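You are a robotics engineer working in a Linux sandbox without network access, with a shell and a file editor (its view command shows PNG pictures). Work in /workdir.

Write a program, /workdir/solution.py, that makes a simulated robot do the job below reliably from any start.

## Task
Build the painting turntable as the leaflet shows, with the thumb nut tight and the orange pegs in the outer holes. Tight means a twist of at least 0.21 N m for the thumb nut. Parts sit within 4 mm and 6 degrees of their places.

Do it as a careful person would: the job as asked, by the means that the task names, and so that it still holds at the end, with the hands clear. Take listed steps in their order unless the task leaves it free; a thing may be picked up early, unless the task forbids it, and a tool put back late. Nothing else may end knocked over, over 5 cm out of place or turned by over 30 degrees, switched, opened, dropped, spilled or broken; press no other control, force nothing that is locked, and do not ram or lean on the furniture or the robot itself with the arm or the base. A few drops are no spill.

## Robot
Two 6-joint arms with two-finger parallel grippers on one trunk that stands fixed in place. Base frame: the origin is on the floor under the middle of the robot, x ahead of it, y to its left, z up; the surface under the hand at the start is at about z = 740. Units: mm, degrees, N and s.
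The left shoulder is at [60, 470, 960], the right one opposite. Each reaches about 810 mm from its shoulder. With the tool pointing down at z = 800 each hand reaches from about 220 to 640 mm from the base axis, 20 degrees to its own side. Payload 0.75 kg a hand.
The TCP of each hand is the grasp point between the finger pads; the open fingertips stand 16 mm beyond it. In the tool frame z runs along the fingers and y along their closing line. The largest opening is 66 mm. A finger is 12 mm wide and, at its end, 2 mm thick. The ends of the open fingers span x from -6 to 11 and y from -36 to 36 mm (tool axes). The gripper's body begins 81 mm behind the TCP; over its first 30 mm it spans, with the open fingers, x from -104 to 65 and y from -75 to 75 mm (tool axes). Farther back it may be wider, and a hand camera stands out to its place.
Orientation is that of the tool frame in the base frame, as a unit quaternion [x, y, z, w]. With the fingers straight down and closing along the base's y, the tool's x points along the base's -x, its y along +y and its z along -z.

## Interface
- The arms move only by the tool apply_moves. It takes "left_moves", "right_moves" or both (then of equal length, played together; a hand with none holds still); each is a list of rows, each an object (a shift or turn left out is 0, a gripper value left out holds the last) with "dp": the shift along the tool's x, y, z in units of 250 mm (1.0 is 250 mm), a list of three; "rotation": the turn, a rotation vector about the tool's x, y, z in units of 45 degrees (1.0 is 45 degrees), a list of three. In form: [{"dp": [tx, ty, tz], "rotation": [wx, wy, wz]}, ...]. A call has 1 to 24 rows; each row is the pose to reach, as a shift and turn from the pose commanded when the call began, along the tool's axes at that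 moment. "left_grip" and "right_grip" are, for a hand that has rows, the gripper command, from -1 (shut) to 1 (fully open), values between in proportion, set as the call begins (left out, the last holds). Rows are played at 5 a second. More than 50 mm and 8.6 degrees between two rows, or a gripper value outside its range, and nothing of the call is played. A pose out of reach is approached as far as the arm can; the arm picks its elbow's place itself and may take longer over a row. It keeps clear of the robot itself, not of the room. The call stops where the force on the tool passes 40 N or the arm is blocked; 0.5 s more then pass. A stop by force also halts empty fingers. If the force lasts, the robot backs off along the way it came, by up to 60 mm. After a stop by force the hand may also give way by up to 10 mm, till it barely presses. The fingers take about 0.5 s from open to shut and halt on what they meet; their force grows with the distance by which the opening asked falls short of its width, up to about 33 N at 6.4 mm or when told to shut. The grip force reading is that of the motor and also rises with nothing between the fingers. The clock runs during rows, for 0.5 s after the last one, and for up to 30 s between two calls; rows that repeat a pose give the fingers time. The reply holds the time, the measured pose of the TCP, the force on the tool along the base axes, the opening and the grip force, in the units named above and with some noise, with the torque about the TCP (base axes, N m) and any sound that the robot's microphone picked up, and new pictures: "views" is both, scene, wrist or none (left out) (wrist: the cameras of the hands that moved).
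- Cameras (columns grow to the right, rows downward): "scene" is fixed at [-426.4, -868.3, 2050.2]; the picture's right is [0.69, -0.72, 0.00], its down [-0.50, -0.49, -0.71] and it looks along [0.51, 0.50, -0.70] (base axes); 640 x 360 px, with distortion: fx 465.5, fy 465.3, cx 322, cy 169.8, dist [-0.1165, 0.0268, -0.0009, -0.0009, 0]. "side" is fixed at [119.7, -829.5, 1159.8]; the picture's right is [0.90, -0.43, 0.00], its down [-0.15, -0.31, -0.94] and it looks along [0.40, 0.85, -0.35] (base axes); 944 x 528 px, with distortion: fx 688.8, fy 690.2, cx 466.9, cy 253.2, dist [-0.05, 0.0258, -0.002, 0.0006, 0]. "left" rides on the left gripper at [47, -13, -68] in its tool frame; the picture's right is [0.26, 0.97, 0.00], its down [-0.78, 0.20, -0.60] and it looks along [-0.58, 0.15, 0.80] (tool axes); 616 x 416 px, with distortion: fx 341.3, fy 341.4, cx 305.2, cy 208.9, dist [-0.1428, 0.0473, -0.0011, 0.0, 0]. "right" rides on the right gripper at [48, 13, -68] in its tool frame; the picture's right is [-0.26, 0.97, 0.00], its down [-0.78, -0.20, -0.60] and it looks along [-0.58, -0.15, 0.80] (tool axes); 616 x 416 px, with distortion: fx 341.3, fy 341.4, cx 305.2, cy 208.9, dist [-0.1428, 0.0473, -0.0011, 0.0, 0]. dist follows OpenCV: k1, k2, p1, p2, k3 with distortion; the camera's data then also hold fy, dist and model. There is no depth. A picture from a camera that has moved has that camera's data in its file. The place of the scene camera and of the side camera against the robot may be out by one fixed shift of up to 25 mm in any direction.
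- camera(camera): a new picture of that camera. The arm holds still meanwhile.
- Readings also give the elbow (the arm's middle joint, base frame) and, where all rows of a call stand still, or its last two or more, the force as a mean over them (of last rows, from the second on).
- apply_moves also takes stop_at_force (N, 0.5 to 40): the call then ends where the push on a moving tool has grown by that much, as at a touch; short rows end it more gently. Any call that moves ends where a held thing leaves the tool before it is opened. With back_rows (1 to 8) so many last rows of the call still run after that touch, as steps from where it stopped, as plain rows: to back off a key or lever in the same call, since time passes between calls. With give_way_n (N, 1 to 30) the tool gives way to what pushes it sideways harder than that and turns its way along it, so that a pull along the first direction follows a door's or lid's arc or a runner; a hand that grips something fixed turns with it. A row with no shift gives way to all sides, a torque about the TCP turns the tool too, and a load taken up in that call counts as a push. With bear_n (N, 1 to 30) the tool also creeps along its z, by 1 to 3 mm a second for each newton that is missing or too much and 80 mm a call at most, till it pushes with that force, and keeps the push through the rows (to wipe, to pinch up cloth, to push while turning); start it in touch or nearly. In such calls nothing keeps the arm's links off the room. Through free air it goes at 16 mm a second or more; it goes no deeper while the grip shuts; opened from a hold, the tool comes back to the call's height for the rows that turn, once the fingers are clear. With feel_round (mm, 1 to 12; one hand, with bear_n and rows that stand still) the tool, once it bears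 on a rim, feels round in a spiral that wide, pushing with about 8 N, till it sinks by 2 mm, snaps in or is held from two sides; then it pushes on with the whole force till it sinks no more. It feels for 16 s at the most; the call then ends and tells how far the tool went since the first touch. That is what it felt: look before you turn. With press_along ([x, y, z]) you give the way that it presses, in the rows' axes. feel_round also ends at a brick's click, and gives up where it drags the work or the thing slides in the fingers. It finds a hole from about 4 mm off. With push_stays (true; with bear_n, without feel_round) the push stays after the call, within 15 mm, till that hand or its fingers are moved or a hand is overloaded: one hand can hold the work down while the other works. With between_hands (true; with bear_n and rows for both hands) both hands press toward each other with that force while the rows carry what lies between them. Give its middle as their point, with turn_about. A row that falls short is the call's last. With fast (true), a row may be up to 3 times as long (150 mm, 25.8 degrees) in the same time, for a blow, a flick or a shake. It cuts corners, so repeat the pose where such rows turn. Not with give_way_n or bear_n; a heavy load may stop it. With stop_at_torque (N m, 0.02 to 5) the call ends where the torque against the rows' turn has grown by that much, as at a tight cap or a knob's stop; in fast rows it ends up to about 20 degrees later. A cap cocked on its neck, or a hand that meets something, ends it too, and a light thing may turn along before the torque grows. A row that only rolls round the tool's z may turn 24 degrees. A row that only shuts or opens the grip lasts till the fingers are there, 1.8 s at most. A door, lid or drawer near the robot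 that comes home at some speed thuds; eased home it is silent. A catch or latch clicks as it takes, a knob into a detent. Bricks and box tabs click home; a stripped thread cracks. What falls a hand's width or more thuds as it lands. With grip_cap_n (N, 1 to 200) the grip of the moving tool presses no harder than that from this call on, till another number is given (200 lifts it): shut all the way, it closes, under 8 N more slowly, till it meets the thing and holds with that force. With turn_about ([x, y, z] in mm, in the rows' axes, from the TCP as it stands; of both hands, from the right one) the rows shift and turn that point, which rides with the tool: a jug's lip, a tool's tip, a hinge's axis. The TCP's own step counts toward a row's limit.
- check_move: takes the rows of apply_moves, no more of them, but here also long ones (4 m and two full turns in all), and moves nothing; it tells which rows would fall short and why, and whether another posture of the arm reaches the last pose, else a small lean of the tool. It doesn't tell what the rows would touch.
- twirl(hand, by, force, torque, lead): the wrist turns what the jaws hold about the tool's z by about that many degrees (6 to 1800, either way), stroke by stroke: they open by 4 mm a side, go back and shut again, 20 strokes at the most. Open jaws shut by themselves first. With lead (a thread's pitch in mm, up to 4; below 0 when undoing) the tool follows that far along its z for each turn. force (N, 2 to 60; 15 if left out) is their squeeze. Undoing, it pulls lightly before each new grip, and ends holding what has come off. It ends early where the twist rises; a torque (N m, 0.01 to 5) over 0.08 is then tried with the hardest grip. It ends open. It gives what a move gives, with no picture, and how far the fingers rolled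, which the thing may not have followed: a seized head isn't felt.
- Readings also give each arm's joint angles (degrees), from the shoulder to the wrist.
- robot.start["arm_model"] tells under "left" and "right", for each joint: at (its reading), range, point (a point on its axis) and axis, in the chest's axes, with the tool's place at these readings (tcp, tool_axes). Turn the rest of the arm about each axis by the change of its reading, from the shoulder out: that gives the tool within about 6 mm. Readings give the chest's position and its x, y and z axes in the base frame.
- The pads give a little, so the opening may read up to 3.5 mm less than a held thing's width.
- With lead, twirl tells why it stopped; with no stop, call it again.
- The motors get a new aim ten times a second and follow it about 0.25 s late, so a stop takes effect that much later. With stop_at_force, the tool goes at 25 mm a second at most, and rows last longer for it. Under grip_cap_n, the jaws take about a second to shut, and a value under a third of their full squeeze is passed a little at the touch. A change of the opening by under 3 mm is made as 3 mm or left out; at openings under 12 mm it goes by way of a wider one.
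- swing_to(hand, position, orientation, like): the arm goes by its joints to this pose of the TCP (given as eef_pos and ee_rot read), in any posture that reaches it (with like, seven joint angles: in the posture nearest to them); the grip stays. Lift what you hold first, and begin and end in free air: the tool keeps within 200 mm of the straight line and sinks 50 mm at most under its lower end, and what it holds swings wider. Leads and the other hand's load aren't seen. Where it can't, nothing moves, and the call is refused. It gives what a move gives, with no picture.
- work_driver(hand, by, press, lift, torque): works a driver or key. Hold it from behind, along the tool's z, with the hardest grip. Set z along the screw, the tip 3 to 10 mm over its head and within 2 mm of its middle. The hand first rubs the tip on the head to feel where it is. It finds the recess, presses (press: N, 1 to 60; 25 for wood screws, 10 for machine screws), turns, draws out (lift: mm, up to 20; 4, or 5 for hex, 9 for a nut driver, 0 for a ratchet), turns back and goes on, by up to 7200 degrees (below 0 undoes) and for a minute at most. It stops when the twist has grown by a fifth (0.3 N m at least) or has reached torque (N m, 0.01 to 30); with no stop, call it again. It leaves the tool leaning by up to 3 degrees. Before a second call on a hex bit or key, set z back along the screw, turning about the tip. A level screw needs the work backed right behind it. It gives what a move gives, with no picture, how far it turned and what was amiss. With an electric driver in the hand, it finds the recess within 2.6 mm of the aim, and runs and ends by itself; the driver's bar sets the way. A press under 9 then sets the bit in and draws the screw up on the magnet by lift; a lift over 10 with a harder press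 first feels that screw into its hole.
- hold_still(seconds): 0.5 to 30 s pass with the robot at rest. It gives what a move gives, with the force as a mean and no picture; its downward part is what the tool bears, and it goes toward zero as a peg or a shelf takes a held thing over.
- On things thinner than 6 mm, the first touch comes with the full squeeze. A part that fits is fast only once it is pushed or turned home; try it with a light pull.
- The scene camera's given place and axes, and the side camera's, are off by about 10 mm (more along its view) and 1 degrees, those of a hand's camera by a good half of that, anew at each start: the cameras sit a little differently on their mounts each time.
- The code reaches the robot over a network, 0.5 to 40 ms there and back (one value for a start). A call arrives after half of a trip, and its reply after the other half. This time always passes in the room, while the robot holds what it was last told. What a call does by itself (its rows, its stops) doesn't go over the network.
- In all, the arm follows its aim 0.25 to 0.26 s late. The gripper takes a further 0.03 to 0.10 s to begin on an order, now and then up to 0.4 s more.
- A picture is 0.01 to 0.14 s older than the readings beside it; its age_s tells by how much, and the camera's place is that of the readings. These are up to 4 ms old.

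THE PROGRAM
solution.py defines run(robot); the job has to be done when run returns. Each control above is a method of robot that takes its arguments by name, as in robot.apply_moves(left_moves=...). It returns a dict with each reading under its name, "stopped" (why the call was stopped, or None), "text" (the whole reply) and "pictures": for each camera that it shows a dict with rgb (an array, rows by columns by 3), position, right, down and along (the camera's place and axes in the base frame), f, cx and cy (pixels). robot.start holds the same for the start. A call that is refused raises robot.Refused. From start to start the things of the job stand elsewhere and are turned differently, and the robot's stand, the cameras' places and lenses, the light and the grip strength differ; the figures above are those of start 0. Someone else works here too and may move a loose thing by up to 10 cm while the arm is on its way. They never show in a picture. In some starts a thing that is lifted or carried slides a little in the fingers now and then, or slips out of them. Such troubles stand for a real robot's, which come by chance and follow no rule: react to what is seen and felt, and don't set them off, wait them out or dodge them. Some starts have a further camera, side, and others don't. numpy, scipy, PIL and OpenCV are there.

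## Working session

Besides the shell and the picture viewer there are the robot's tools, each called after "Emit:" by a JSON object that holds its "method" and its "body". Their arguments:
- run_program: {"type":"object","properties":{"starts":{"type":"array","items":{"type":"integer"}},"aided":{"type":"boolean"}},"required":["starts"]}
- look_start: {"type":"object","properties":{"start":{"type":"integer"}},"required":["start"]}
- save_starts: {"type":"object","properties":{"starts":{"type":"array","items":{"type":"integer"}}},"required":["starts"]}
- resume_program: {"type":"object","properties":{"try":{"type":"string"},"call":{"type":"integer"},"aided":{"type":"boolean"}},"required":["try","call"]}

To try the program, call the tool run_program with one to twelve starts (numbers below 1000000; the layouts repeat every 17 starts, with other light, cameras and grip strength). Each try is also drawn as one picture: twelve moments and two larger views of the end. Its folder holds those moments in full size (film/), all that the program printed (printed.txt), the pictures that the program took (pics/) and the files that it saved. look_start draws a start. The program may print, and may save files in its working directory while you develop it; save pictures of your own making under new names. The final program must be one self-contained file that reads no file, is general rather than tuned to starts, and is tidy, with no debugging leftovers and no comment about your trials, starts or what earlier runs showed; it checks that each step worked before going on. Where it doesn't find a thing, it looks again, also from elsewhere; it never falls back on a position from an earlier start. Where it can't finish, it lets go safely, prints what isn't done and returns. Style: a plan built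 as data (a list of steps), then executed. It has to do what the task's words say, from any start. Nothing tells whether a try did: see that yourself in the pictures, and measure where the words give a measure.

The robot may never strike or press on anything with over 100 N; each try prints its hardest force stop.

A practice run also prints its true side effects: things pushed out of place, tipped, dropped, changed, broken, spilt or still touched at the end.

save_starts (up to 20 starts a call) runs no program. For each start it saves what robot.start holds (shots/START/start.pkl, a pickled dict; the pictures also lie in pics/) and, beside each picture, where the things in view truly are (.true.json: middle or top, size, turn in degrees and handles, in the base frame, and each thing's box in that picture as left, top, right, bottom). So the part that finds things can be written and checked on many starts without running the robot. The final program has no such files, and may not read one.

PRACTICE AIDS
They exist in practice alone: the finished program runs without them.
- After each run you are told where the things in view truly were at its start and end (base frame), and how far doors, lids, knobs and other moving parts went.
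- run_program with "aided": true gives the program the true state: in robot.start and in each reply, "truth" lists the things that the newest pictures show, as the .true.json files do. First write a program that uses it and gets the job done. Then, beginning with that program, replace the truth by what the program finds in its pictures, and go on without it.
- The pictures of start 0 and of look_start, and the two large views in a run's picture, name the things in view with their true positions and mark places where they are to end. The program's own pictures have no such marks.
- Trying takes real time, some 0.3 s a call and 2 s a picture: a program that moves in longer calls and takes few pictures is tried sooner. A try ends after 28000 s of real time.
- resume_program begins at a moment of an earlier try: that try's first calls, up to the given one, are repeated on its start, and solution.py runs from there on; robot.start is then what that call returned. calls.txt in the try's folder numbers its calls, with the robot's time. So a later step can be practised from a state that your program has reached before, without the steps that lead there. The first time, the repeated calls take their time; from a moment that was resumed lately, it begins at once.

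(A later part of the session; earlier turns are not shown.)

View /workdir/tmp/o.jpg

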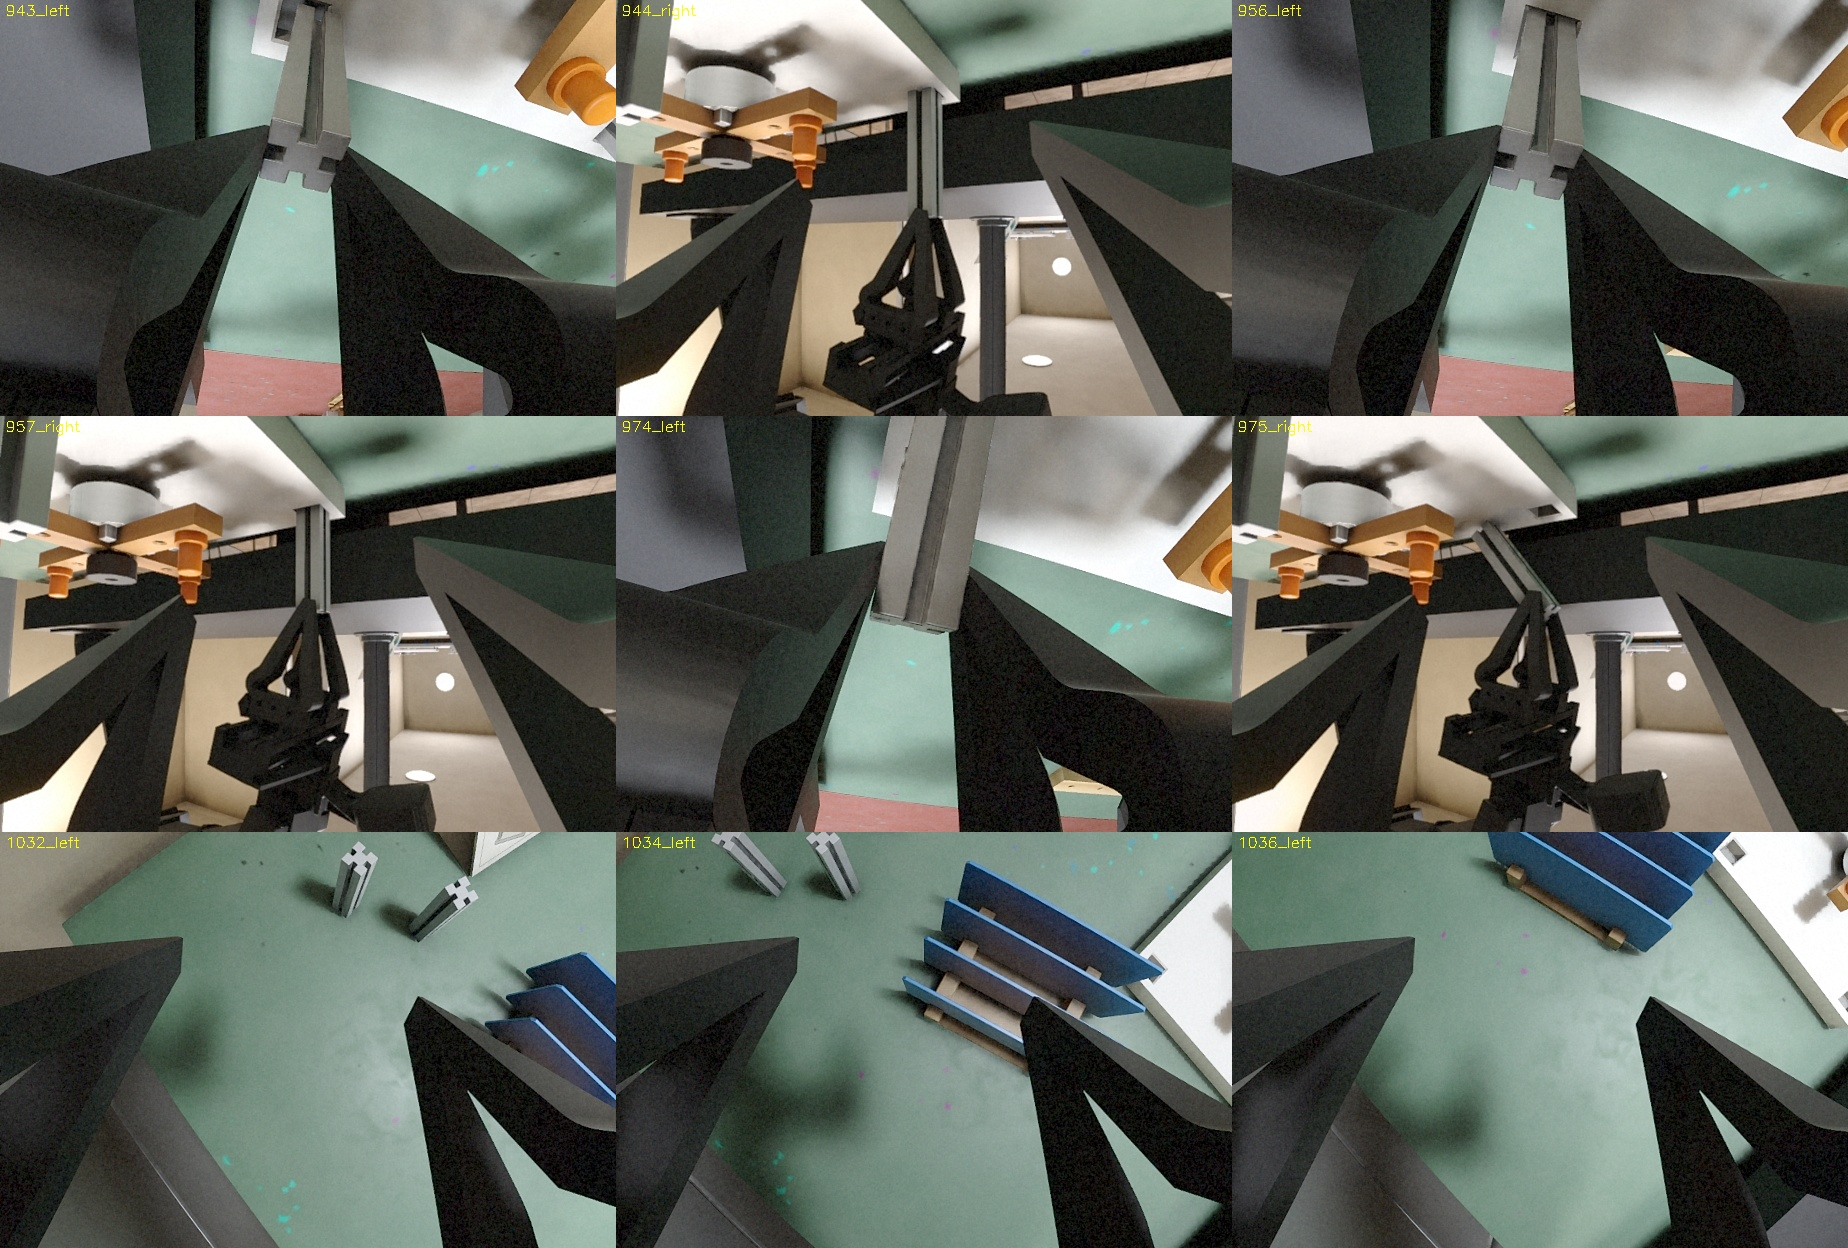

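```bash
cd /workdir && cat dev/cfg.json && wc -l src/*.py && cat src/a_geometry.py src/b_arm.py
```

```text
{"tries":4}
   111 src/a_geometry.py
   202 src/b_arm.py
   305 src/c_shapes.py
   258 src/d_picture.py
   131 src/e_calibration.py
   254 src/f_finding.py
   327 src/g_handling.py
   261 src/h_building.py
   442 src/i_fitting.py
    48 src/j_plan.py
  2339 total
"""Builds the painting turntable with two arms and their hand cameras.

The hands first calibrate themselves on the white base. The base is then drawn
into the reach of both arms, each part is found, taken, measured in the hand and
set in its place in the leaflet's order, and every step is checked by sight or feel.
Lengths are in mm, angles in degrees and poses are 4 x 4 matrices.
"""
import itertools
from contextlib import suppress
from dataclasses import dataclass, replace
from functools import lru_cache

import cv2
import numpy as np
from scipy.spatial import ConvexHull
from scipy.spatial.transform import Rotation

TABLE = 740.0
UP = np.array([0.0, 0.0, 1.0])
norm = np.linalg.norm
inv = np.linalg.inv


class Trouble(Exception):
    """A step has not worked."""


# ---------------------------------------------------------------- geometry

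def shift(x=0.0, y=0.0, z=0.0):
    pose = np.eye(4)
    pose[:3, 3] = x, y, z
    return pose


def turn(axis, degrees):
    """A turn about the x, y or z axis."""
    i, j = {'x': (1, 2), 'y': (2, 0), 'z': (0, 1)}[axis]
    c, s = np.cos(np.radians(degrees)), np.sin(np.radians(degrees))
    pose = np.eye(4)
    pose[i, i], pose[i, j], pose[j, i], pose[j, j] = c, -s, s, c
    return pose


def motion(step):
    """The pose of a shift and a rotation vector, six numbers."""
    pose = shift(*step[:3])
    pose[:3, :3] = cv2.Rodrigues(np.radians(np.asarray(step[3:6], float)))[0]
    return pose


def step_of(pose):
    """The inverse of motion."""
    return np.r_[pose[:3, 3], Rotation.from_matrix(pose[:3, :3]).as_rotvec(degrees=True)]


def put(pose, points):
    return np.asarray(points, float) @ pose[:3, :3].T + pose[:3, 3]


def at(pose):
    return pose[:3, 3]


def unit(vectors):
    vectors = np.asarray(vectors, float)
    return vectors / np.maximum(norm(vectors, axis=-1, keepdims=True), 1e-9)


def bearing_of(vector):
    return np.degrees(np.arctan2(vector[1], vector[0]))


def yaw_of(pose):
    return bearing_of(pose[:3, 0])


def lean_of(pose):
    return np.degrees(np.arccos(np.clip(pose[2, 2], -1, 1)))


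def wrap(degrees, period=360.0):
    return (degrees + period / 2) % period - period / 2


def lifted(pose, height):
    return shift(z=height) @ pose


def level(pose, height):
    """The same place and turn, upright at this height."""
    return shift(*pose[:2, 3], height) @ turn('z', yaw_of(pose))


def apart(one, other):
    """How far two level poses differ; a degree of turn counts as 4 mm."""
    return max(norm(at(one) - at(other)), 4 * abs(wrap(yaw_of(one) - yaw_of(other))))


def between(start, end, share):
    """The pose that lies this share of the straight way from start to end."""
    return start @ motion(step_of(inv(start) @ end) * share)


def spread(half, step):
    """Values from -half to half, through 0, about a step apart."""
    count = int(np.ceil(half / step - 1e-9))
    return np.linspace(-half, half, 2 * count + 1)


DOWN = turn('y', 180)


# ---------------------------------------------------------------- the arms

UPPER_ARM = np.array([59.55, 0.0, 300.0])
FOREARM, HAND = 300.0, 199.75
JOINT_LOW = np.array([-170.0, -95.0, 29.0, -162.0, 16.0, -169.0])
JOINT_HIGH = np.array([170.0, 68.6, 168.0, 162.0, 120.0, 169.0])
SLACK = np.array([1.0, 0.2, 1.0, 1.0, 1.0, 1.0])
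STIFFNESS = np.array([0.75, 4.6, 4.0, 0.25, 1.5, 0.15])    # N m per degree
FRICTION = np.array([0.12, 0.7, 0.25, 0.05, 0.1, 0.1])    # degrees that a joint trails
SAG = np.array([0.0, 0.2, 0.0, 0.0, 0.0, 0.0])
RUN_UP = np.array([0.5, 1.6, 1.0, 0.8, 0.8, 0.8])
TIP = np.array([3.2, 0.0, 16.0])
WIDEST = 66.0


class Arm:
    """One arm: its kinematics, its calibration and its moves.

    Joint angles are kept as the motors read them; poses are true ones, that is
    with the calibrated offsets of the joints and of the arm's footing applied.
    """

    def __init__(self, robot, side):
        self.robot, self.side = robot, side
        start = robot.start
        self.shoulder = np.add(start['chest position'], start['arm_model'][side]['point'][1])
        self.sign = 1 if side == 'left' else -1
        self.offsets, self.footing = np.zeros(6), np.eye(4)
        self.bias = -SAG
        self.white = np.full(3, 190.0)
        self.read(start)
        self.command, self.goal, self.heading = self.joints.copy(), self.joints.copy(), np.zeros(6)
        self.load = self.station = None
        self.free_height = TABLE
        self.mount = inv(self.chain(self.joints)[-1]) @ camera_pose(start['pictures'][side])

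    def chain(self, joints):
        """The frames of the shoulder, the elbow, the wrist and the tool."""
        shoulder = shift(*self.shoulder) @ turn('z', joints[0]) @ turn('y', joints[1])
        elbow = shoulder @ shift(*UPPER_ARM) @ turn('y', joints[2])
        wrist = elbow @ shift(z=FOREARM) @ turn('z', joints[3]) @ turn('y', joints[4])
        return shoulder, elbow, wrist, wrist @ shift(z=HAND) @ turn('z', joints[5])

    def solve(self, pose):
        """The joint angles of a tool pose, elbow up; None where it is too far."""
        wrist = at(pose) - pose[:3, 2] * HAND - self.shoulder
        upper, crook = norm(UPPER_ARM), np.arctan2(UPPER_ARM[0], UPPER_ARM[2])
        cosine = (wrist @ wrist - upper ** 2 - FOREARM ** 2) / (2 * upper * FOREARM)
        if cosine > 1:
            return None
        bend = np.arccos(cosine)
        rise = np.arctan2(norm(wrist[:2]), wrist[2])
        rise -= np.arctan2(FOREARM * np.sin(bend), upper + FOREARM * np.cos(bend))
        waist = bearing_of(wrist)
        rest = (turn('z', waist) @ turn('y', np.degrees(rise + bend))).T @ pose
        return np.array([waist, np.degrees(rise - crook), np.degrees(bend + crook),
                         bearing_of(rest[:2, 2]), lean_of(rest),
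                         bearing_of([-rest[2, 0], rest[2, 1]])])

    def pose_at(self, joints):
        return self.footing @ self.chain(joints + self.offsets)[-1]

    def joints_for(self, pose, slack=0.0):
        """The motor angles of a true pose; None outside the working range."""
        joints = self.solve(inv(self.footing) @ pose)
        if joints is None:
            return None
        joints = joints - self.offsets
        inside = np.all(joints >= JOINT_LOW - slack * SLACK) and np.all(joints <= JOINT_HIGH + slack * SLACK)
        return joints if inside else None

    @property
    def pose(self):
        return self.pose_at(self.joints)

    @property
    def hand(self):
        return hand_shape(round(self.width))

    def read(self, reply):
        pose = shift(*reply[self.side + '_eef_pos'])
        pose[:3, :3] = Rotation.from_quat(reply[self.side + '_ee_rot']).as_matrix()
        self.joints = self.solve(pose)
        self.width = reply[self.side + '_gripper_width']
        self.force = np.array(reply.get(self.side + '_mean force', reply[self.side + '_force']))
        self.reply = reply

    def play(self, commands, **options):
        """Sends joint commands as rows of tool poses."""
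        for first in range(0, len(commands), 24):
            part = commands[first:first + 24]
            back = inv(self.chain(self.command)[-1])
            steps = [step_of(back @ self.chain(joints)[-1]) for joints in part]
            rows = [{'dp': list(s[:3] / 250), 'rotation': list(s[3:] / 45)} for s in steps]
            self.read(self.robot.apply_moves(**{self.side + '_moves': rows}, **options))
            self.command = part[-1]
            if self.reply['stopped'] or any('out of reach' in key for key in self.reply):
                self.command = self.joints - self.yielding(self.force)
                raise Trouble('the %s arm was stopped' % self.side)

    def rows_to(self, start, end, pace):
        """Joint commands from start to end, no more than pace mm apart."""
        for count in itertools.count(1):
            rows = np.linspace(start, end, count + 1)
            poses = [self.chain(joints)[-1] for joints in rows]
            steps = np.array([step_of(inv(a) @ b) for a, b in zip(poses, poses[1:])])
            if (norm(steps[:, :3], axis=1).max() <= pace
                    and norm(steps[:, 3:], axis=1).max() <= min(8.0, pace / 4)):
                return list(rows[1:])

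    def aim(self, goal, noticed):
        """The command for a goal: it leads each joint by what that joint trails."""
        self.heading = np.where(np.abs(goal - self.goal) > noticed, np.sign(goal - self.goal), self.heading)
        self.goal = goal
        return goal + self.bias + self.heading * FRICTION

    def follow(self, waypoints, paces):
        rows = [self.command]
        for joints, pace in zip(waypoints, paces):
            rows += self.rows_to(rows[-1], self.aim(joints, 0.25), pace)
            rows.append(rows[-1])
        self.play(rows[1:])
        likely = self.joints - SAG + self.heading * FRICTION
        note('  lag', self.side, (at(self.pose_at(likely)) - at(self.pose_at(self.command))).round(1))  # dbg
        if norm(at(self.pose_at(likely)) - at(self.pose_at(self.command))) > 9:    # the robot has eased its aim
            self.command, self.bias = likely, -SAG

    def needed(self, pose):
        joints = self.joints_for(pose, slack=1.5)
        if joints is None:
            raise Trouble('a place is out of the reach of the %s arm' % self.side)
        return joints

    def yielding(self, force):
        """How far the commands must lead the soft joints to push with this force."""
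        levers = [(at(self.pose_at(self.joints + 0.1 * nudge)) - at(self.pose)) / np.radians(0.1)
                  for nudge in np.eye(6)]
        return np.array(levers) @ force / 1000 / STIFFNESS

    def steer(self, pose, learn=0.0, force=(0, 0, 0), pace=6.0):
        """A short straight move, with a push on top; a share of its miss is made up from then on."""
        command = self.aim(self.needed(pose), 0.05) + self.yielding(force)
        self.play(self.rows_to(self.command, command, pace), give_way_n=30)
        self.bias = self.bias + learn * (self.goal - self.joints)
        trace(self, pose, learn, force)  # dbg

    def peck(self, pose, clear=0.0, learn=0.0):
        """Comes straight down on a pose, after a run-up that is done clear mm above it.

        The joints stick and slip on small corrections, but trail alike after like moves.
        """
        heights = np.linspace(clear + 10, 0, int(np.ceil(clear / 5)) + 3)
        path = [self.needed(lifted(pose, height)) for height in heights]
        self.goal, self.heading = path[-1], np.where(path[-1] - path[-2] < -0.015, -1.0, 1.0)
        back = 0.4 * (path[0] - path[1]) - self.heading * RUN_UP
        rows = [joints + self.bias + self.heading * FRICTION
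                for joints in [path[0] + back] * 2 + [path[0] + back / 2] + path]
        self.play(self.rows_to(self.command, rows[0], 12.0) + rows[1:], give_way_n=30)
        self.bias = self.bias + learn * (self.goal - self.joints)
        trace(self, pose, learn, 0)  # dbg

    def dip(self, pose):
        """Steers to a pose as the beginning of a move straight down."""
        self.goal = self.needed(lifted(pose, 10))
        self.steer(pose)

    def sink(self, pose, heights):
        """Goes straight on through these heights above a pose, with no new aim."""
        path = np.array([self.needed(lifted(pose, height)) for height in heights])
        self.play(list(self.command + path[1:] - path[0]), give_way_n=30)
        self.goal = path[-1]
        trace(self, lifted(pose, heights[-1]), 0, 0)  # dbg

    def roll(self, angle):
        """Turns the wrist alone; returns the twist that it then meets, in N m."""
        self.play(self.rows_to(self.command, self.command + angle * np.eye(6)[5], 32.0), give_way_n=30)
        self.goal[5] = self.joints[5]
        return (self.reply[self.side + '_ft_torque'][2] + STIFFNESS[5] * (self.command - self.joints)[5]) / 2

    def relax(self):
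        """Stops pushing."""
        self.goal, self.heading = self.joints.copy(), np.zeros(6)
        self.steer(self.pose, pace=8.0)

    def miss(self, pose, point=TIP):
        return put(self.pose, point) - put(pose, point)

    def settle(self, pose, within=0.6, point=TIP):
        """Pecks until a point that rides with the tool comes down near enough its place."""
        for number, learn in enumerate([0.9, 0.6, 0.5] + [0.35] * 7):
            self.peck(pose, learn=learn)
            if number and norm(self.miss(pose, point) * (1, 1, 0.25), axis=-1).max() < within + max(0, number - 3) / 8:
                break

    def grip(self, width):
        self.play([self.command] * 3, **{self.side + '_grip': float(np.clip(2 * width / WIDEST - 1, -1, 1))})

    def look(self):
        self.play([self.command], views='wrist')
        return Picture(self)
```

```bash
cd /workdir && cat src/c_shapes.py src/d_picture.py
```

```text
# ---------------------------------------------------------------- shapes

MOST_FACES = 18
FAR = 30.0


def solid(corners):
    """The face planes of a convex body, padded to one length."""
    planes = np.unique(ConvexHull(corners).equations.round(5), axis=0)
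    return planes[np.arange(MOST_FACES) % len(planes)]


def cuboid(xs, ys, zs):
    return np.array(list(itertools.product(xs, ys, zs)), float)


def ring(radius, z, count, x=0.0, y=0.0):
    angles = np.arange(count) * 2 * np.pi / count
    return np.c_[x + radius * np.cos(angles), y + radius * np.sin(angles), np.full(count, z)]


def distance_to(solids, points):
    """For each point, about how far it lies outside the nearest of the solids."""
    return (solids[..., :3] @ points.T + solids[..., 3:]).max(1).min(0)


class Shape:
    """A rigid thing: convex solids, edges that a camera sees, and coloured spots."""

    def __init__(self, name, colour=None, spacing=2.0):
        self.name, self.colour, self.spacing = name, colour, spacing
        self.solids = np.zeros((0, MOST_FACES, 4))
        self.skin = np.zeros((0, 3))
        self.edges = np.zeros((0, 7))
        self.spots = np.zeros((0, 3))
        self.drums = []

    def body(self, corners):
        self.solids = np.r_[self.solids, [solid(corners)]]
        self.skin = np.r_[self.skin, corners]

    def samples(self, a, b, weight):
        a, b = np.array(a, float), np.array(b, float)
        count = max(1, round(norm(b - a) / self.spacing))
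        points = a + (b - a) * (np.arange(count)[:, None] + 0.5) / count
        return np.c_[points, np.tile(np.r_[unit(b - a), weight], (count, 1))]

    def line(self, a, b, weight=1.0):
        self.edges = np.r_[self.edges, self.samples(a, b, weight)]

    def loop(self, corners, weight=1.0):
        for a, b in zip(corners, np.roll(corners, -1, 0)):
            self.line(a, b, weight)

    def rectangle(self, xs, ys, z, weight=1.0):
        self.loop(cuboid(xs, ys, [z])[[0, 1, 3, 2]], weight)

    def circle(self, radius, z, x=0.0, y=0.0, weight=1.0):
        count = max(10, round(2 * np.pi * radius / self.spacing))
        tangents = np.cross(UP, ring(1, 0, count))
        self.edges = np.r_[self.edges, np.c_[ring(radius, z, count, x, y), tangents,
                                             np.full(count, weight)]]

    def block(self, xs, ys, zs, top=1.0, sides=0.5, bottom=0.5):
        self.body(cuboid(xs, ys, zs))
        self.rectangle(xs, ys, zs[1], top)
        self.rectangle(xs, ys, zs[0], bottom)
        for x, y in itertools.product(xs, ys):
            self.line((x, y, zs[0]), (x, y, zs[1]), sides)

    def drum(self, radius, zs, top=1.0, sides=1.0, bottom=1.0):
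        self.body(np.r_[ring(radius, zs[0], 16), ring(radius, zs[1], 16)])
        self.circle(radius, zs[1], weight=top)
        self.circle(radius, zs[0], weight=bottom)
        self.drums.append((radius, zs, sides))

    def paint(self, *points):
        self.spots = np.vstack([self.spots, *points])

    def join(self, other, pose):
        self.solids = np.r_[self.solids, other.solids_at(pose)]
        self.skin = np.r_[self.skin, put(pose, other.skin)]
        points, directions, weights = np.split(other.edges, [3, 6], 1)
        self.edges = np.r_[self.edges, np.c_[put(pose, points), directions @ pose[:3, :3].T, weights]]

    def outline(self, eye):
        """The edge samples as seen from the eye: point, direction and weight."""
        edges = [self.edges]
        for radius, zs, weight in self.drums:
            if norm(eye[:2]) > 1.5 * radius:
                half = np.degrees(np.arccos(radius / norm(eye[:2])))
                for angle in bearing_of(eye) + np.array([half, -half]):
                    ends = put(turn('z', angle), cuboid([radius], [0], zs))
                    edges.append(self.samples(*ends, weight))
        edges = np.vstack(edges)
        return edges[edges[:, 6] > 0]

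    def span_at(self, pose):
        """How far it measures across when seen from above."""
        points = put(pose, self.skin)[:, :2]
        return 2 * norm(points - points.mean(0), axis=1).max()

    def solids_at(self, pose):
        return self.solids @ inv(pose)

    def points_at(self, pose):
        return put(pose, np.r_[self.skin, self.edges[:, :3]])

    def gap_to(self, points):
        """How near these points, given in its own axes, come to it; FAR at the most."""
        near = np.all((points > self.skin.min(0) - FAR) & (points < self.skin.max(0) + FAR), axis=1)
        return min(distance_to(self.solids, points[near]).min(), FAR) if near.any() else FAR


BASE_HEIGHT, SOCKETS, PIN_HEIGHT, PIN_WIDTH = 28.0, 100.0, 29.0, 9.8
BEARING_HEIGHT, HUB_BODY, HUB_HEIGHT = 9.0, 26.0, 48.0
ARM_HEIGHT, ARM_WIDTH, OUTER_HOLE = 12.0, 22.0, 72.0
PEG_PIN, PEG_COLLAR, PEG_HEIGHT = 10.0, 16.0, 33.0
NUT_HEIGHT, NUT_WIDTH = 16.0, 31.0
POST_HEIGHT = 96.0
PANEL_HALF, PANEL_HEIGHT = 94.0, 80.0
STRIP_HEIGHT = 17.0


def base_shape():
    """Its origin is the middle of the top face; the other parts' is at the bottom."""
    shape = Shape('base', 'grey', 5.0)
    shape.block((-120, 120), (-120, 120), (-BASE_HEIGHT, 0), sides=0, bottom=0.2)
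    for x, y in itertools.product((-SOCKETS, SOCKETS), repeat=2):
        shape.rectangle((x - 12, x + 12), (y - 12, y + 12), 0)
    shape.spacing = 2.0
    shape.drum(PIN_WIDTH / 2, (0, PIN_HEIGHT - 3), top=0, bottom=0.5)
    return shape


def bearing_shape():
    shape = Shape('bearing', 'red')
    shape.drum(15, (0, 9), top=0.5, sides=0.2, bottom=0.2)
    shape.circle(12.5, 9)
    shape.circle(8, 9)
    shape.paint(ring(10.3, 9, 20))
    return shape


def hub_shape():
    shape = Shape('hub', 'grey', 2.5)
    shape.drum(29, (0, HUB_BODY), sides=0.2, bottom=0.2)
    shape.spacing = 2.0
    shape.drum(4, (HUB_BODY, HUB_HEIGHT), top=0.3, sides=0.7, bottom=0.5)
    for x, y in itertools.product((-16, 16), repeat=2):
        shape.block((x - 4, x + 4), (y - 4, y + 4), (HUB_BODY, HUB_BODY + 8), 0.6, 0.6, 0.6)
    shape.paint(ring(26, HUB_BODY, 20), ring(12, HUB_BODY, 8))
    return shape


def cross_arm_shape():
    """With its notch up."""
    shape = Shape('cross arm', 'wood', 3.0)
    for sign in (-1, 1):
        xs = sorted((sign * 11.3, sign * 85))
        shape.block(xs, (-11, 11), (0, ARM_HEIGHT), top=0, sides=0.4, bottom=0)
        shape.line((sign * 11.3, -11, ARM_HEIGHT), (sign * 11.3, 11, ARM_HEIGHT), 0.6)
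        for z in (0, ARM_HEIGHT):
            shape.line((sign * 85, -11, z), (sign * 85, 11, z))
            for x, radius in itertools.product((46, OUTER_HOLE), (3.2, 4.6)):
                sunk = (4.6 - radius) * (1 if z == 0 else -1)
                shape.circle(radius, z + sunk, sign * x, weight=0.5)
            shape.paint(cuboid(sign * np.array([18, 28, 36, 55, 63, 81]), (-7, 7), [z]))
        shape.line((-85, sign * 11, 0), (85, sign * 11, 0))
        for y in (-11, 11):
            shape.line((xs[0], y, ARM_HEIGHT), (xs[1], y, ARM_HEIGHT))
    shape.block((-11.3, 11.3), (-11, 11), (0, 6), top=0.4, sides=0, bottom=0)
    shape.circle(4.6, 0)
    shape.circle(4.6, 6, weight=0.6)
    return shape


def notch_shape():
    """The edges that run across the top of a cross arm whose notch is up."""
    shape = Shape('notch', spacing=1.5)
    for x in (-11.3, 11.3):
        shape.line((x, -8, ARM_HEIGHT), (x, 8, ARM_HEIGHT))
    return shape


def nut_shape():
    shape = Shape('thumb nut', 'black')
    rims = [put(turn('z', 15), ring(16.1, z, 12)) for z in (2.6, NUT_HEIGHT)]
    shape.body(np.vstack(rims))
    shape.body(np.r_[ring(8, 0, 8), ring(8, 2.6, 8)])
    shape.drums.append((15.9, (2.6, NUT_HEIGHT), 0.5))
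    for rim, weight in zip(rims, (0.7, 1.0)):
        shape.loop(rim, weight)
    shape.circle(4.2, NUT_HEIGHT, weight=0.7)
    shape.paint(ring(11, NUT_HEIGHT, 14), ring(15.6, 9, 12))
    return shape


def peg_shape():
    shape = Shape('peg', 'orange', 1.5)
    shape.drum(2.9, (0, PEG_PIN), top=0, sides=0.7, bottom=0.3)
    shape.drum(9, (PEG_PIN, PEG_COLLAR), top=0.7)
    shape.drum(6.5, (PEG_COLLAR, PEG_HEIGHT), bottom=0.3)
    shape.paint(ring(4, PEG_HEIGHT, 6), ring(9, 13, 10), ring(7.7, PEG_COLLAR, 8),
                ring(6.5, 21, 8), ring(6.5, 29, 8))
    return shape


def strip_shape():
    shape = Shape('peg strip', 'wood', 4.0)
    shape.block((-95, 95), (-20, 20), (0, STRIP_HEIGHT))
    for x in (-67.5, -22.5, 22.5, 67.5):
        shape.circle(3.6, STRIP_HEIGHT, x, weight=0.5)
    shape.paint(cuboid(np.linspace(-88, 88, 9), (-15, 15), [STRIP_HEIGHT]))
    return shape


def post_shape():
    shape = Shape('post', 'grey', 1.8)
    shape.body(cuboid((-10, 10), (-10, 10), (0, POST_HEIGHT)))
    side = [(10, -10, 0), (10, -2.4, 0), (5, -2.4, 0), (5, 2.4, 0), (10, 2.4, 0)]
    section = np.vstack([put(turn('z', angle), side) for angle in (0, 90, 180, 270)])
    shape.loop(section + UP * POST_HEIGHT)
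    shape.loop(section, 0.6)
    shape.spacing = 5.0
    for x, y, _ in section[np.abs(section).max(1) > 9]:
        shape.line((x, y, 0), (x, y, POST_HEIGHT), 0.7)
    shape.paint(*[cuboid((-r, r), (-r, r), (0, POST_HEIGHT)) for r in (2, 5, 8)])
    return shape


def panel_shape():
    shape = Shape('panel', 'blue', 4.0)
    half = np.array([(PANEL_HALF - 4, 0, 0), (PANEL_HALF, 0, 4), (PANEL_HALF, 0, PANEL_HEIGHT - 4),
                     (PANEL_HALF - 4, 0, PANEL_HEIGHT)])
    faces = [np.r_[half, half[::-1] * (-1, 1, 1)] + (0, y, 0) for y in (-1.5, 1.5)]
    shape.body(np.vstack(faces))
    for face in faces:
        for a, b, weight in zip(face, np.roll(face, -1, 0), (1, 0.7, 1, 1, 1, 0.7, 1, 0.3)):
            shape.line(a, b, weight)
    shape.spacing = 1.5
    for a, b in zip(*faces):
        shape.line(a, b)
    shape.paint(cuboid(spread(88, 8), [0], [PANEL_HEIGHT]), cuboid(spread(80, 40), (-1.5, 1.5), (30, 65)))
    return shape


def leaflet_shape():
    """Its origin is the middle of the sheet's lower edge."""
    shape = Shape('leaflet', 'grey', 8.0)
    foot, top = cuboid([0], (-210, 210), [0]), cuboid([148.5], (210, -210), [257.2])
    shape.loop(np.r_[foot, top])
    shape.body(np.r_[foot, top, top * (1, 1, 0)])
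    return shape


def block_shape(name, xs, ys, zs, spacing):
    shape = Shape(name, spacing=spacing)
    shape.block(xs, ys, zs)
    return shape


def finger_pieces(width, side):
    """The corners of the convex pieces of one finger, in the tool's axes."""
    sections = [((-1.7, 8.3), (-0.2, 1.3), 15.8), ((-9.2, 12.7), (1.8, 10.4), -5),
                ((-20.2, 18.8), (4.5, 23.5), -34), ((-29.2, 28.8), (6, 30), -50),
                ((-22, 22), (6, 30), -76)]
    slices = [cuboid(xs, side * (np.array(ys) + width / 2), [z]) for xs, ys, z in sections]
    return [np.r_[a, b] for a, b in zip(slices, slices[1:])]


def fingertips_shape(width):
    shape = Shape('fingertips', spacing=1.2)
    for side in (-1, 1):
        outline = np.array([(-12.6, 2.9, -14.8), (-1.6, -0.2, 16), (8.3, -0.2, 16),
                            (8.3, 1.2, 16), (12.5, 10.3, -4.8)])
        outline[:, 1] = side * (outline[:, 1] + width / 2)
        for a, b, weight in zip(outline, outline[1:], (0.3, 2.0, 0.0, 0.6)):
            shape.line(a, b, weight)
    return shape


@lru_cache(None)
def hand_shape(width):
    """The fingers, the rail, both camera housings and the wrist."""
    shape = Shape('hand', spacing=7.0)
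    pieces = finger_pieces(width, -1) + finger_pieces(width, 1)
    pieces += [cuboid((-24, 24), (-77, 77), (-100, -76)), cuboid((20, 65), (-24, 24), (-95, -72)),
               cuboid((-118, -40), (-26, 26), (-140, -97)), cuboid((-40, 40), (-40, 40), (-230, -100))]
    for corners in pieces:
        shape.body(corners)
        for i, j in itertools.combinations(range(8), 2):
            if i ^ j in (1, 2, 4):
                shape.line(corners[i], corners[j])
    return shape


BASE, BEARING, HUB, CROSS_ARM = base_shape(), bearing_shape(), hub_shape(), cross_arm_shape()
NUT, PEG, STRIP, POST, PANEL = nut_shape(), peg_shape(), strip_shape(), post_shape(), panel_shape()
NOTCH, LEAFLET = notch_shape(), leaflet_shape()
RACK = block_shape('rack', (-72, 72), (-73, 73), (0, 28), 12.0)
STAND = block_shape('robot stand', (-300, 178), (-700, 700), (0, 98), 500.0)
NO_SOLIDS = np.zeros((0, MOST_FACES, 4))


# ---------------------------------------------------------------- pictures

COLOUR_MIX = np.array([[0.33, 0.34, 0.33], [0.8, -0.8, 0.0], [0.0, -0.6, 0.6]], np.float32)

# The ranges of log(red / green), log(blue / green) and brightness, against the base's white.
COLOURS = {
    'red': ((0.6, 9), (-0.45, 0.3), (0.2, 9)),
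    'orange': ((0.5, 9), (-9, -0.4), (0.15, 9)),
    'wood': ((0.05, 0.58), (-9, -0.17), (0.2, 9)),
    'grey': ((-0.1, 0.12), (-0.08, 0.2), (0.2, 9)),
    'black': ((-0.16, 0.3), (-0.3, 0.4), (-1, 0.33)),
    'blue': ((-9, -0.05), (0.18, 9), (0.0, 9)),
}


def camera_pose(picture):
    u, _, v = np.linalg.svd(np.array([picture['right'], picture['down'], picture['along']]).T)
    pose = shift(*picture['position'])
    pose[:3, :3] = u @ v
    return pose


def sample(image, pixels):
    """The image at these pixels, given as rows by columns by 2; 0 outside it."""
    pixels = np.asarray(pixels, np.float32)
    return cv2.remap(image, pixels[..., 0], pixels[..., 1], cv2.INTER_LINEAR)


def cover(mask, pixels):
    """Clears the convex patch of a mask that these pixels span."""
    cv2.fillConvexPoly(mask, cv2.convexHull(np.clip(pixels, -9999, 9999).round().astype(np.int32)), 0)


class Picture:
    """A picture of a hand camera, with the arm's state when it was taken."""

    def __init__(self, arm):
        data = arm.reply['pictures'][arm.side]
        self.arm, self.joints, self.width = arm, arm.joints.copy(), arm.width
        self.rgb = np.ascontiguousarray(data['rgb'])
        self.focal = np.array([data['f'], data.get('fy', data['f'])])
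        self.centre = np.array([data['cx'], data['cy']])
        self.distortion = data.get('dist', np.zeros(5))
        self.place()

    def place(self, hide_fingers=True):
        """Sets the camera's pose and the fingers' mask from the calibration."""
        self.tool = self.arm.pose_at(self.joints)
        self.pose = self.tool @ self.arm.mount
        Picture.grain.cache_clear()
        free = np.ones(self.rgb.shape[:2], np.uint8)
        if hide_fingers:
            for side in (-1, 1):
                for corners in finger_pieces(self.width, side)[:3]:
                    cover(free, self.project(put(self.tool, corners), reach=1.1))
        self.free = cv2.erode(free, np.ones((5, 5)), borderValue=0)

    def project(self, points, reach=2.0):
        local = (points - at(self.pose)) @ self.pose[:3, :3]
        flat = local[..., :2] / np.maximum(local[..., 2:], 3.0)
        x, y = flat[..., 0], flat[..., 1]
        k1, k2, p1, p2, _ = self.distortion
        r = np.minimum(x * x + y * y, reach)
        skew = np.stack([2 * p1 * x * y + p2 * (r + 2 * x * x),
                         2 * p2 * x * y + p1 * (r + 2 * y * y)], -1)
        flat = flat * (1 + k1 * r + k2 * r * r)[..., None] + skew * (r < reach)[..., None]
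        return flat * self.focal + self.centre

    def scale(self, point):
        """Pixels to the mm at this point."""
        return self.focal[0] / max(norm(point - at(self.pose)), 30.0)

    def in_view(self, points):
        return sample(self.free, self.project(points)[None])[0] > 0

    def unblocked(self, points, solids):
        """Whether the camera's ray to each point misses all the solids."""
        if not len(solids):
            return np.ones(len(points), bool)
        eye = at(self.pose)
        outside = (solids[..., :3] @ eye + solids[..., 3] + 0.3)[..., None]
        slope = solids[..., :3] @ (points - eye).T
        share = -outside / np.where(np.abs(slope) < 1e-9, 1e-9, slope)
        enters = np.where(slope < 0, share, 0).max(1)
        leaves = np.where(slope >= 0, share, 1).min(1)
        return ~((enters > 0) & (enters < np.minimum(leaves, 1))).any(0)

    @lru_cache(6)
    def mixed(self):
        return cv2.GaussianBlur(self.rgb.astype(np.float32) @ COLOUR_MIX.T, (0, 0), 0.6)

    @lru_cache(16)
    def grain(self, blur):
        """How clear an edge is at each pixel, times (cos, sin) of twice its direction."""
        if blur:
            return cv2.GaussianBlur(self.grain(0), (0, 0), blur) * np.float32(0.8 + 0.4 * blur)
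        level = 8 * (self.mixed()[..., :1] + 25)
        gx, gy = cv2.Sobel(self.mixed(), -1, 1, 0) / level, cv2.Sobel(self.mixed(), -1, 0, 1) / level
        total = np.ones(3, np.float32)
        xx, yy, xy = (gx * gx) @ total, (gy * gy) @ total, (gx * gy) @ total
        return np.dstack([xx - yy, 2 * xy]) * (self.free / (xx + yy + 0.05 ** 2))[..., None]

    @lru_cache(24)
    def colour(self, name):
        """How well each pixel has the named colour, from 0 to 1."""
        smooth = cv2.GaussianBlur(self.rgb, (0, 0), 0.8)
        red, green, blue = cv2.split(smooth / self.arm.white.astype(np.float32) + 0.02)
        measures = np.log(red / green), np.log(blue / green), np.maximum(np.maximum(red, green), blue)
        share = self.free.astype(np.float32)
        for values, (low, high), soft in zip(measures, COLOURS[name], (0.08, 0.08, 0.1)):
            share *= np.clip(0.5 + np.minimum(values - low, high - values) / soft, 0, 1)
        if name == 'grey':
            share[smooth.min(2) > 235] = 1
        return share

    def edge_near(self, pixels, normals, reach):
        """How far along each normal the best edge lies, and whether there is one."""
        steps = np.arange(-reach - 1.5, reach + 1.6, 0.5)
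        lines = pixels[:, None] + steps[:, None] * normals[:, None]
        along = normals[:, None, ::-1] * (1, -1)
        profile = sum(sample(self.mixed(), lines + k * along) for k in (-1, 0, 1)) / 3
        change = norm(profile[:, 4:] - profile[:, :-4], axis=2)
        clear = (change / (profile[:, 2:-2, 0] + 25))[:, 1:-1]
        before, here, after = change[:, :-2], change[:, 1:-1], change[:, 2:]
        peak = (here >= before) & (here > after) & (here > 5) & (clear > 0.06)
        peak &= sample(self.free, lines[:, 3:-3]) > 0
        steps = steps[3:-3]
        merit = peak * np.sqrt(np.minimum(clear, 0.6)) * np.exp(-(steps / reach) ** 2)
        best = np.arange(len(pixels)), merit.argmax(1)
        bend = np.minimum(before[best] - 2 * here[best] + after[best], -1e-6)
        return steps[best[1]] + 0.25 * (before[best] - after[best]) / bend, merit[best] > 0


class Sight:
    """What one picture can show of a shape at a pose, and how that shifts with the pose."""

    def __init__(self, picture, shape, pose, others=NO_SOLIDS):
        self.picture, self.shape = picture, shape
        edges = shape.outline(put(inv(pose), at(picture.pose)))
        points = put(pose, np.r_[edges[:, :3], shape.spots])
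        seen = picture.unblocked(points, shape.solids_at(pose))
        self.whole = edges[seen[:len(edges)], 6].sum()
        seen &= picture.in_view(points)
        if seen.any():
            seen[seen] = picture.unblocked(points[seen], others)
        self.edges, self.spots = edges[seen[:len(edges)]], shape.spots[seen[len(edges):]]
        self.weights = self.edges[:, 6]

    def trace(self, points, pose, pivot):
        """The points' pixels, and their change with a small step in the pivot's axes."""
        points = put(pose, points)
        moved = self.picture.project(points + 0.1 * np.r_[[[0, 0, 0]], pivot[:3, :3].T][:, None])
        slopes = (moved[1:] - moved[0]).transpose(1, 2, 0) / 0.1
        turns = np.radians(np.cross(put(inv(pivot), points)[:, None], slopes))
        return moved[0], np.concatenate([slopes, turns], 2)

    def trace_edges(self, pose, pivot):
        pixels, slopes = self.trace(self.edges[:, :3], pose, pivot)
        along = np.einsum('nij,nj->ni', slopes[..., :3], self.edges[:, 3:6] @ (inv(pivot) @ pose)[:3, :3].T)
        return pixels, unit(along[:, ::-1] * (1, -1)), slopes

    def sharpness(self, pose, frame):
        """How well a shift in the frame's xz plane would show, in its worst direction."""
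        if len(self.edges) < 5:
            return 0.0
        _, normals, slopes = self.trace_edges(pose, frame)
        rows = np.einsum('ni,nij->nj', normals, slopes)[:, [0, 2]]
        return np.linalg.eigvalsh((rows.T * self.weights) @ rows)[0]


@dataclass
class Fit:
    pose: np.ndarray
    match: float          # the share of the visible edges that were found where expected
    seen: float           # the share of the edges that the best picture could show
    tint: float           # how well the spots have the shape's colour
    certainty: np.ndarray  # the information matrix of a step in the pivot's axes

    def good(self, match=0.5, seen=0.2, tint=0.4):
        return self.match >= match and self.seen >= seen and self.tint >= tint

    def sure(self, seen):
        """Enough for a thing that is expected there; shade may hide its edges, and glare its colour."""
        return any(self.good(match, seen, tint) for match, tint in ((0.35, 0.7), (0.45, 0.25), (0.6, 0.0)))


def grid(**halves):
    """Steps on a grid; each named axis has its half range and spacing."""
    axes = [spread(*halves[name]) if name in halves else [0.0]
            for name in ('x', 'y', 'z', 'rx', 'ry', 'rz')]
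    return np.array(list(itertools.product(*axes)))


def seek(shape, poses, pictures, steps, fineness, others=NO_SOLIDS, pivot=None):
    """The best of the poses, each tried with all the small steps, and its score."""
    best = -np.inf, poses[0]
    for pose in poses:
        frame = shift(*at(pose)) if pivot is None else pivot
        lines, spots, weight, count = np.zeros(len(steps)), np.zeros(len(steps)), 15.0, 3.0
        for picture in pictures:
            sight = Sight(picture, shape, pose, others)
            if len(sight.edges) < 5:
                continue
            blur = 2.0 ** np.clip(round(np.log2(0.6 * fineness * picture.scale(at(pose)))), 0, 3)
            pixels, normals, slopes = sight.trace_edges(pose, frame)
            wanted = np.c_[normals[:, 0] ** 2 - normals[:, 1] ** 2, 2 * normals.prod(1)]
            grain = sample(picture.grain(blur), pixels + np.tensordot(steps, slopes, (1, 2)))
            lines += np.minimum((grain * wanted).sum(2), 0.8) @ sight.weights
            weight += sight.weights.sum()
            if len(sight.spots):
                pixels, slopes = sight.trace(sight.spots, pose, frame)
                spots += sample(picture.colour(shape.colour),
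                                pixels + np.tensordot(steps, slopes, (1, 2))).sum(1)
                count += len(pixels)
        scores = lines / weight + 0.5 * spots / count
        if scores.max() > best[0]:
            best = scores.max(), frame @ motion(steps[scores.argmax()]) @ inv(frame) @ pose
    return best[1], best[0]


def refine(views, pose, doubt, others=NO_SOLIDS, pivot=None, reach=2.0, expected=None):
    """Draws a pose onto the edges in the views, which are pairs of picture and shape.

    doubt is how far the pose, or the expected one, may be out along and about the
    pivot's axes; reach is how far, in mm, the edges are first looked for.
    """
    pivot = shift(*at(pose)) if pivot is None else pivot
    start = pose if expected is None else expected
    prior, step = np.diag(1 / np.square(doubt)), step_of(inv(pivot) @ pose @ inv(start) @ pivot)
    for share in (1.0, 0.7, 0.5, 0.3, 0.0, 0.0):
        if share in (1.0, 0.3):
            sights = [Sight(picture, shape, pose, others) for picture, shape in views]
            sights = [sight for sight in sights if len(sight.edges) >= 5]
        if not sights:
            return Fit(start, 0.0, 0.0, 0.0, np.zeros((6, 6)))
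        found = []
        for sight in sights:
            pixels, normals, slopes = sight.trace_edges(pose, pivot)
            span = round(max(2.0, share * reach * sight.picture.scale(at(pivot))))
            offsets, there = sight.picture.edge_near(pixels, normals, span)
            found.append(np.c_[np.einsum('ni,nij->nj', normals, slopes), offsets,
                               there * sight.weights, np.full(len(pixels), 0.4 * span)])
        rows, offsets, weights, width = np.split(np.vstack(found), [6, 7, 8], 1)
        change = np.zeros(6)
        for _ in range(4):
            misses = offsets - rows @ change[:, None]
            weighted = rows * weights / (1 + (misses / width) ** 2) ** 2
            certainty = weighted.T @ rows
            change = np.linalg.solve(certainty + prior, weighted.T @ offsets[:, 0] - prior @ step)
        step += change
        pose = pivot @ motion(step) @ inv(pivot) @ start
    tints = [sample(s.picture.colour(s.shape.colour), s.picture.project(put(pose, s.spots))[None])[0]
             for s in sights if len(s.spots)]
    return Fit(pose, weights[np.abs(misses) < 1.2].sum() / sum(s.weights.sum() for s in sights),
               max(s.weights.sum() / s.whole for s in sights),
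               np.concatenate(tints).mean() if tints else 1.0, certainty)
```

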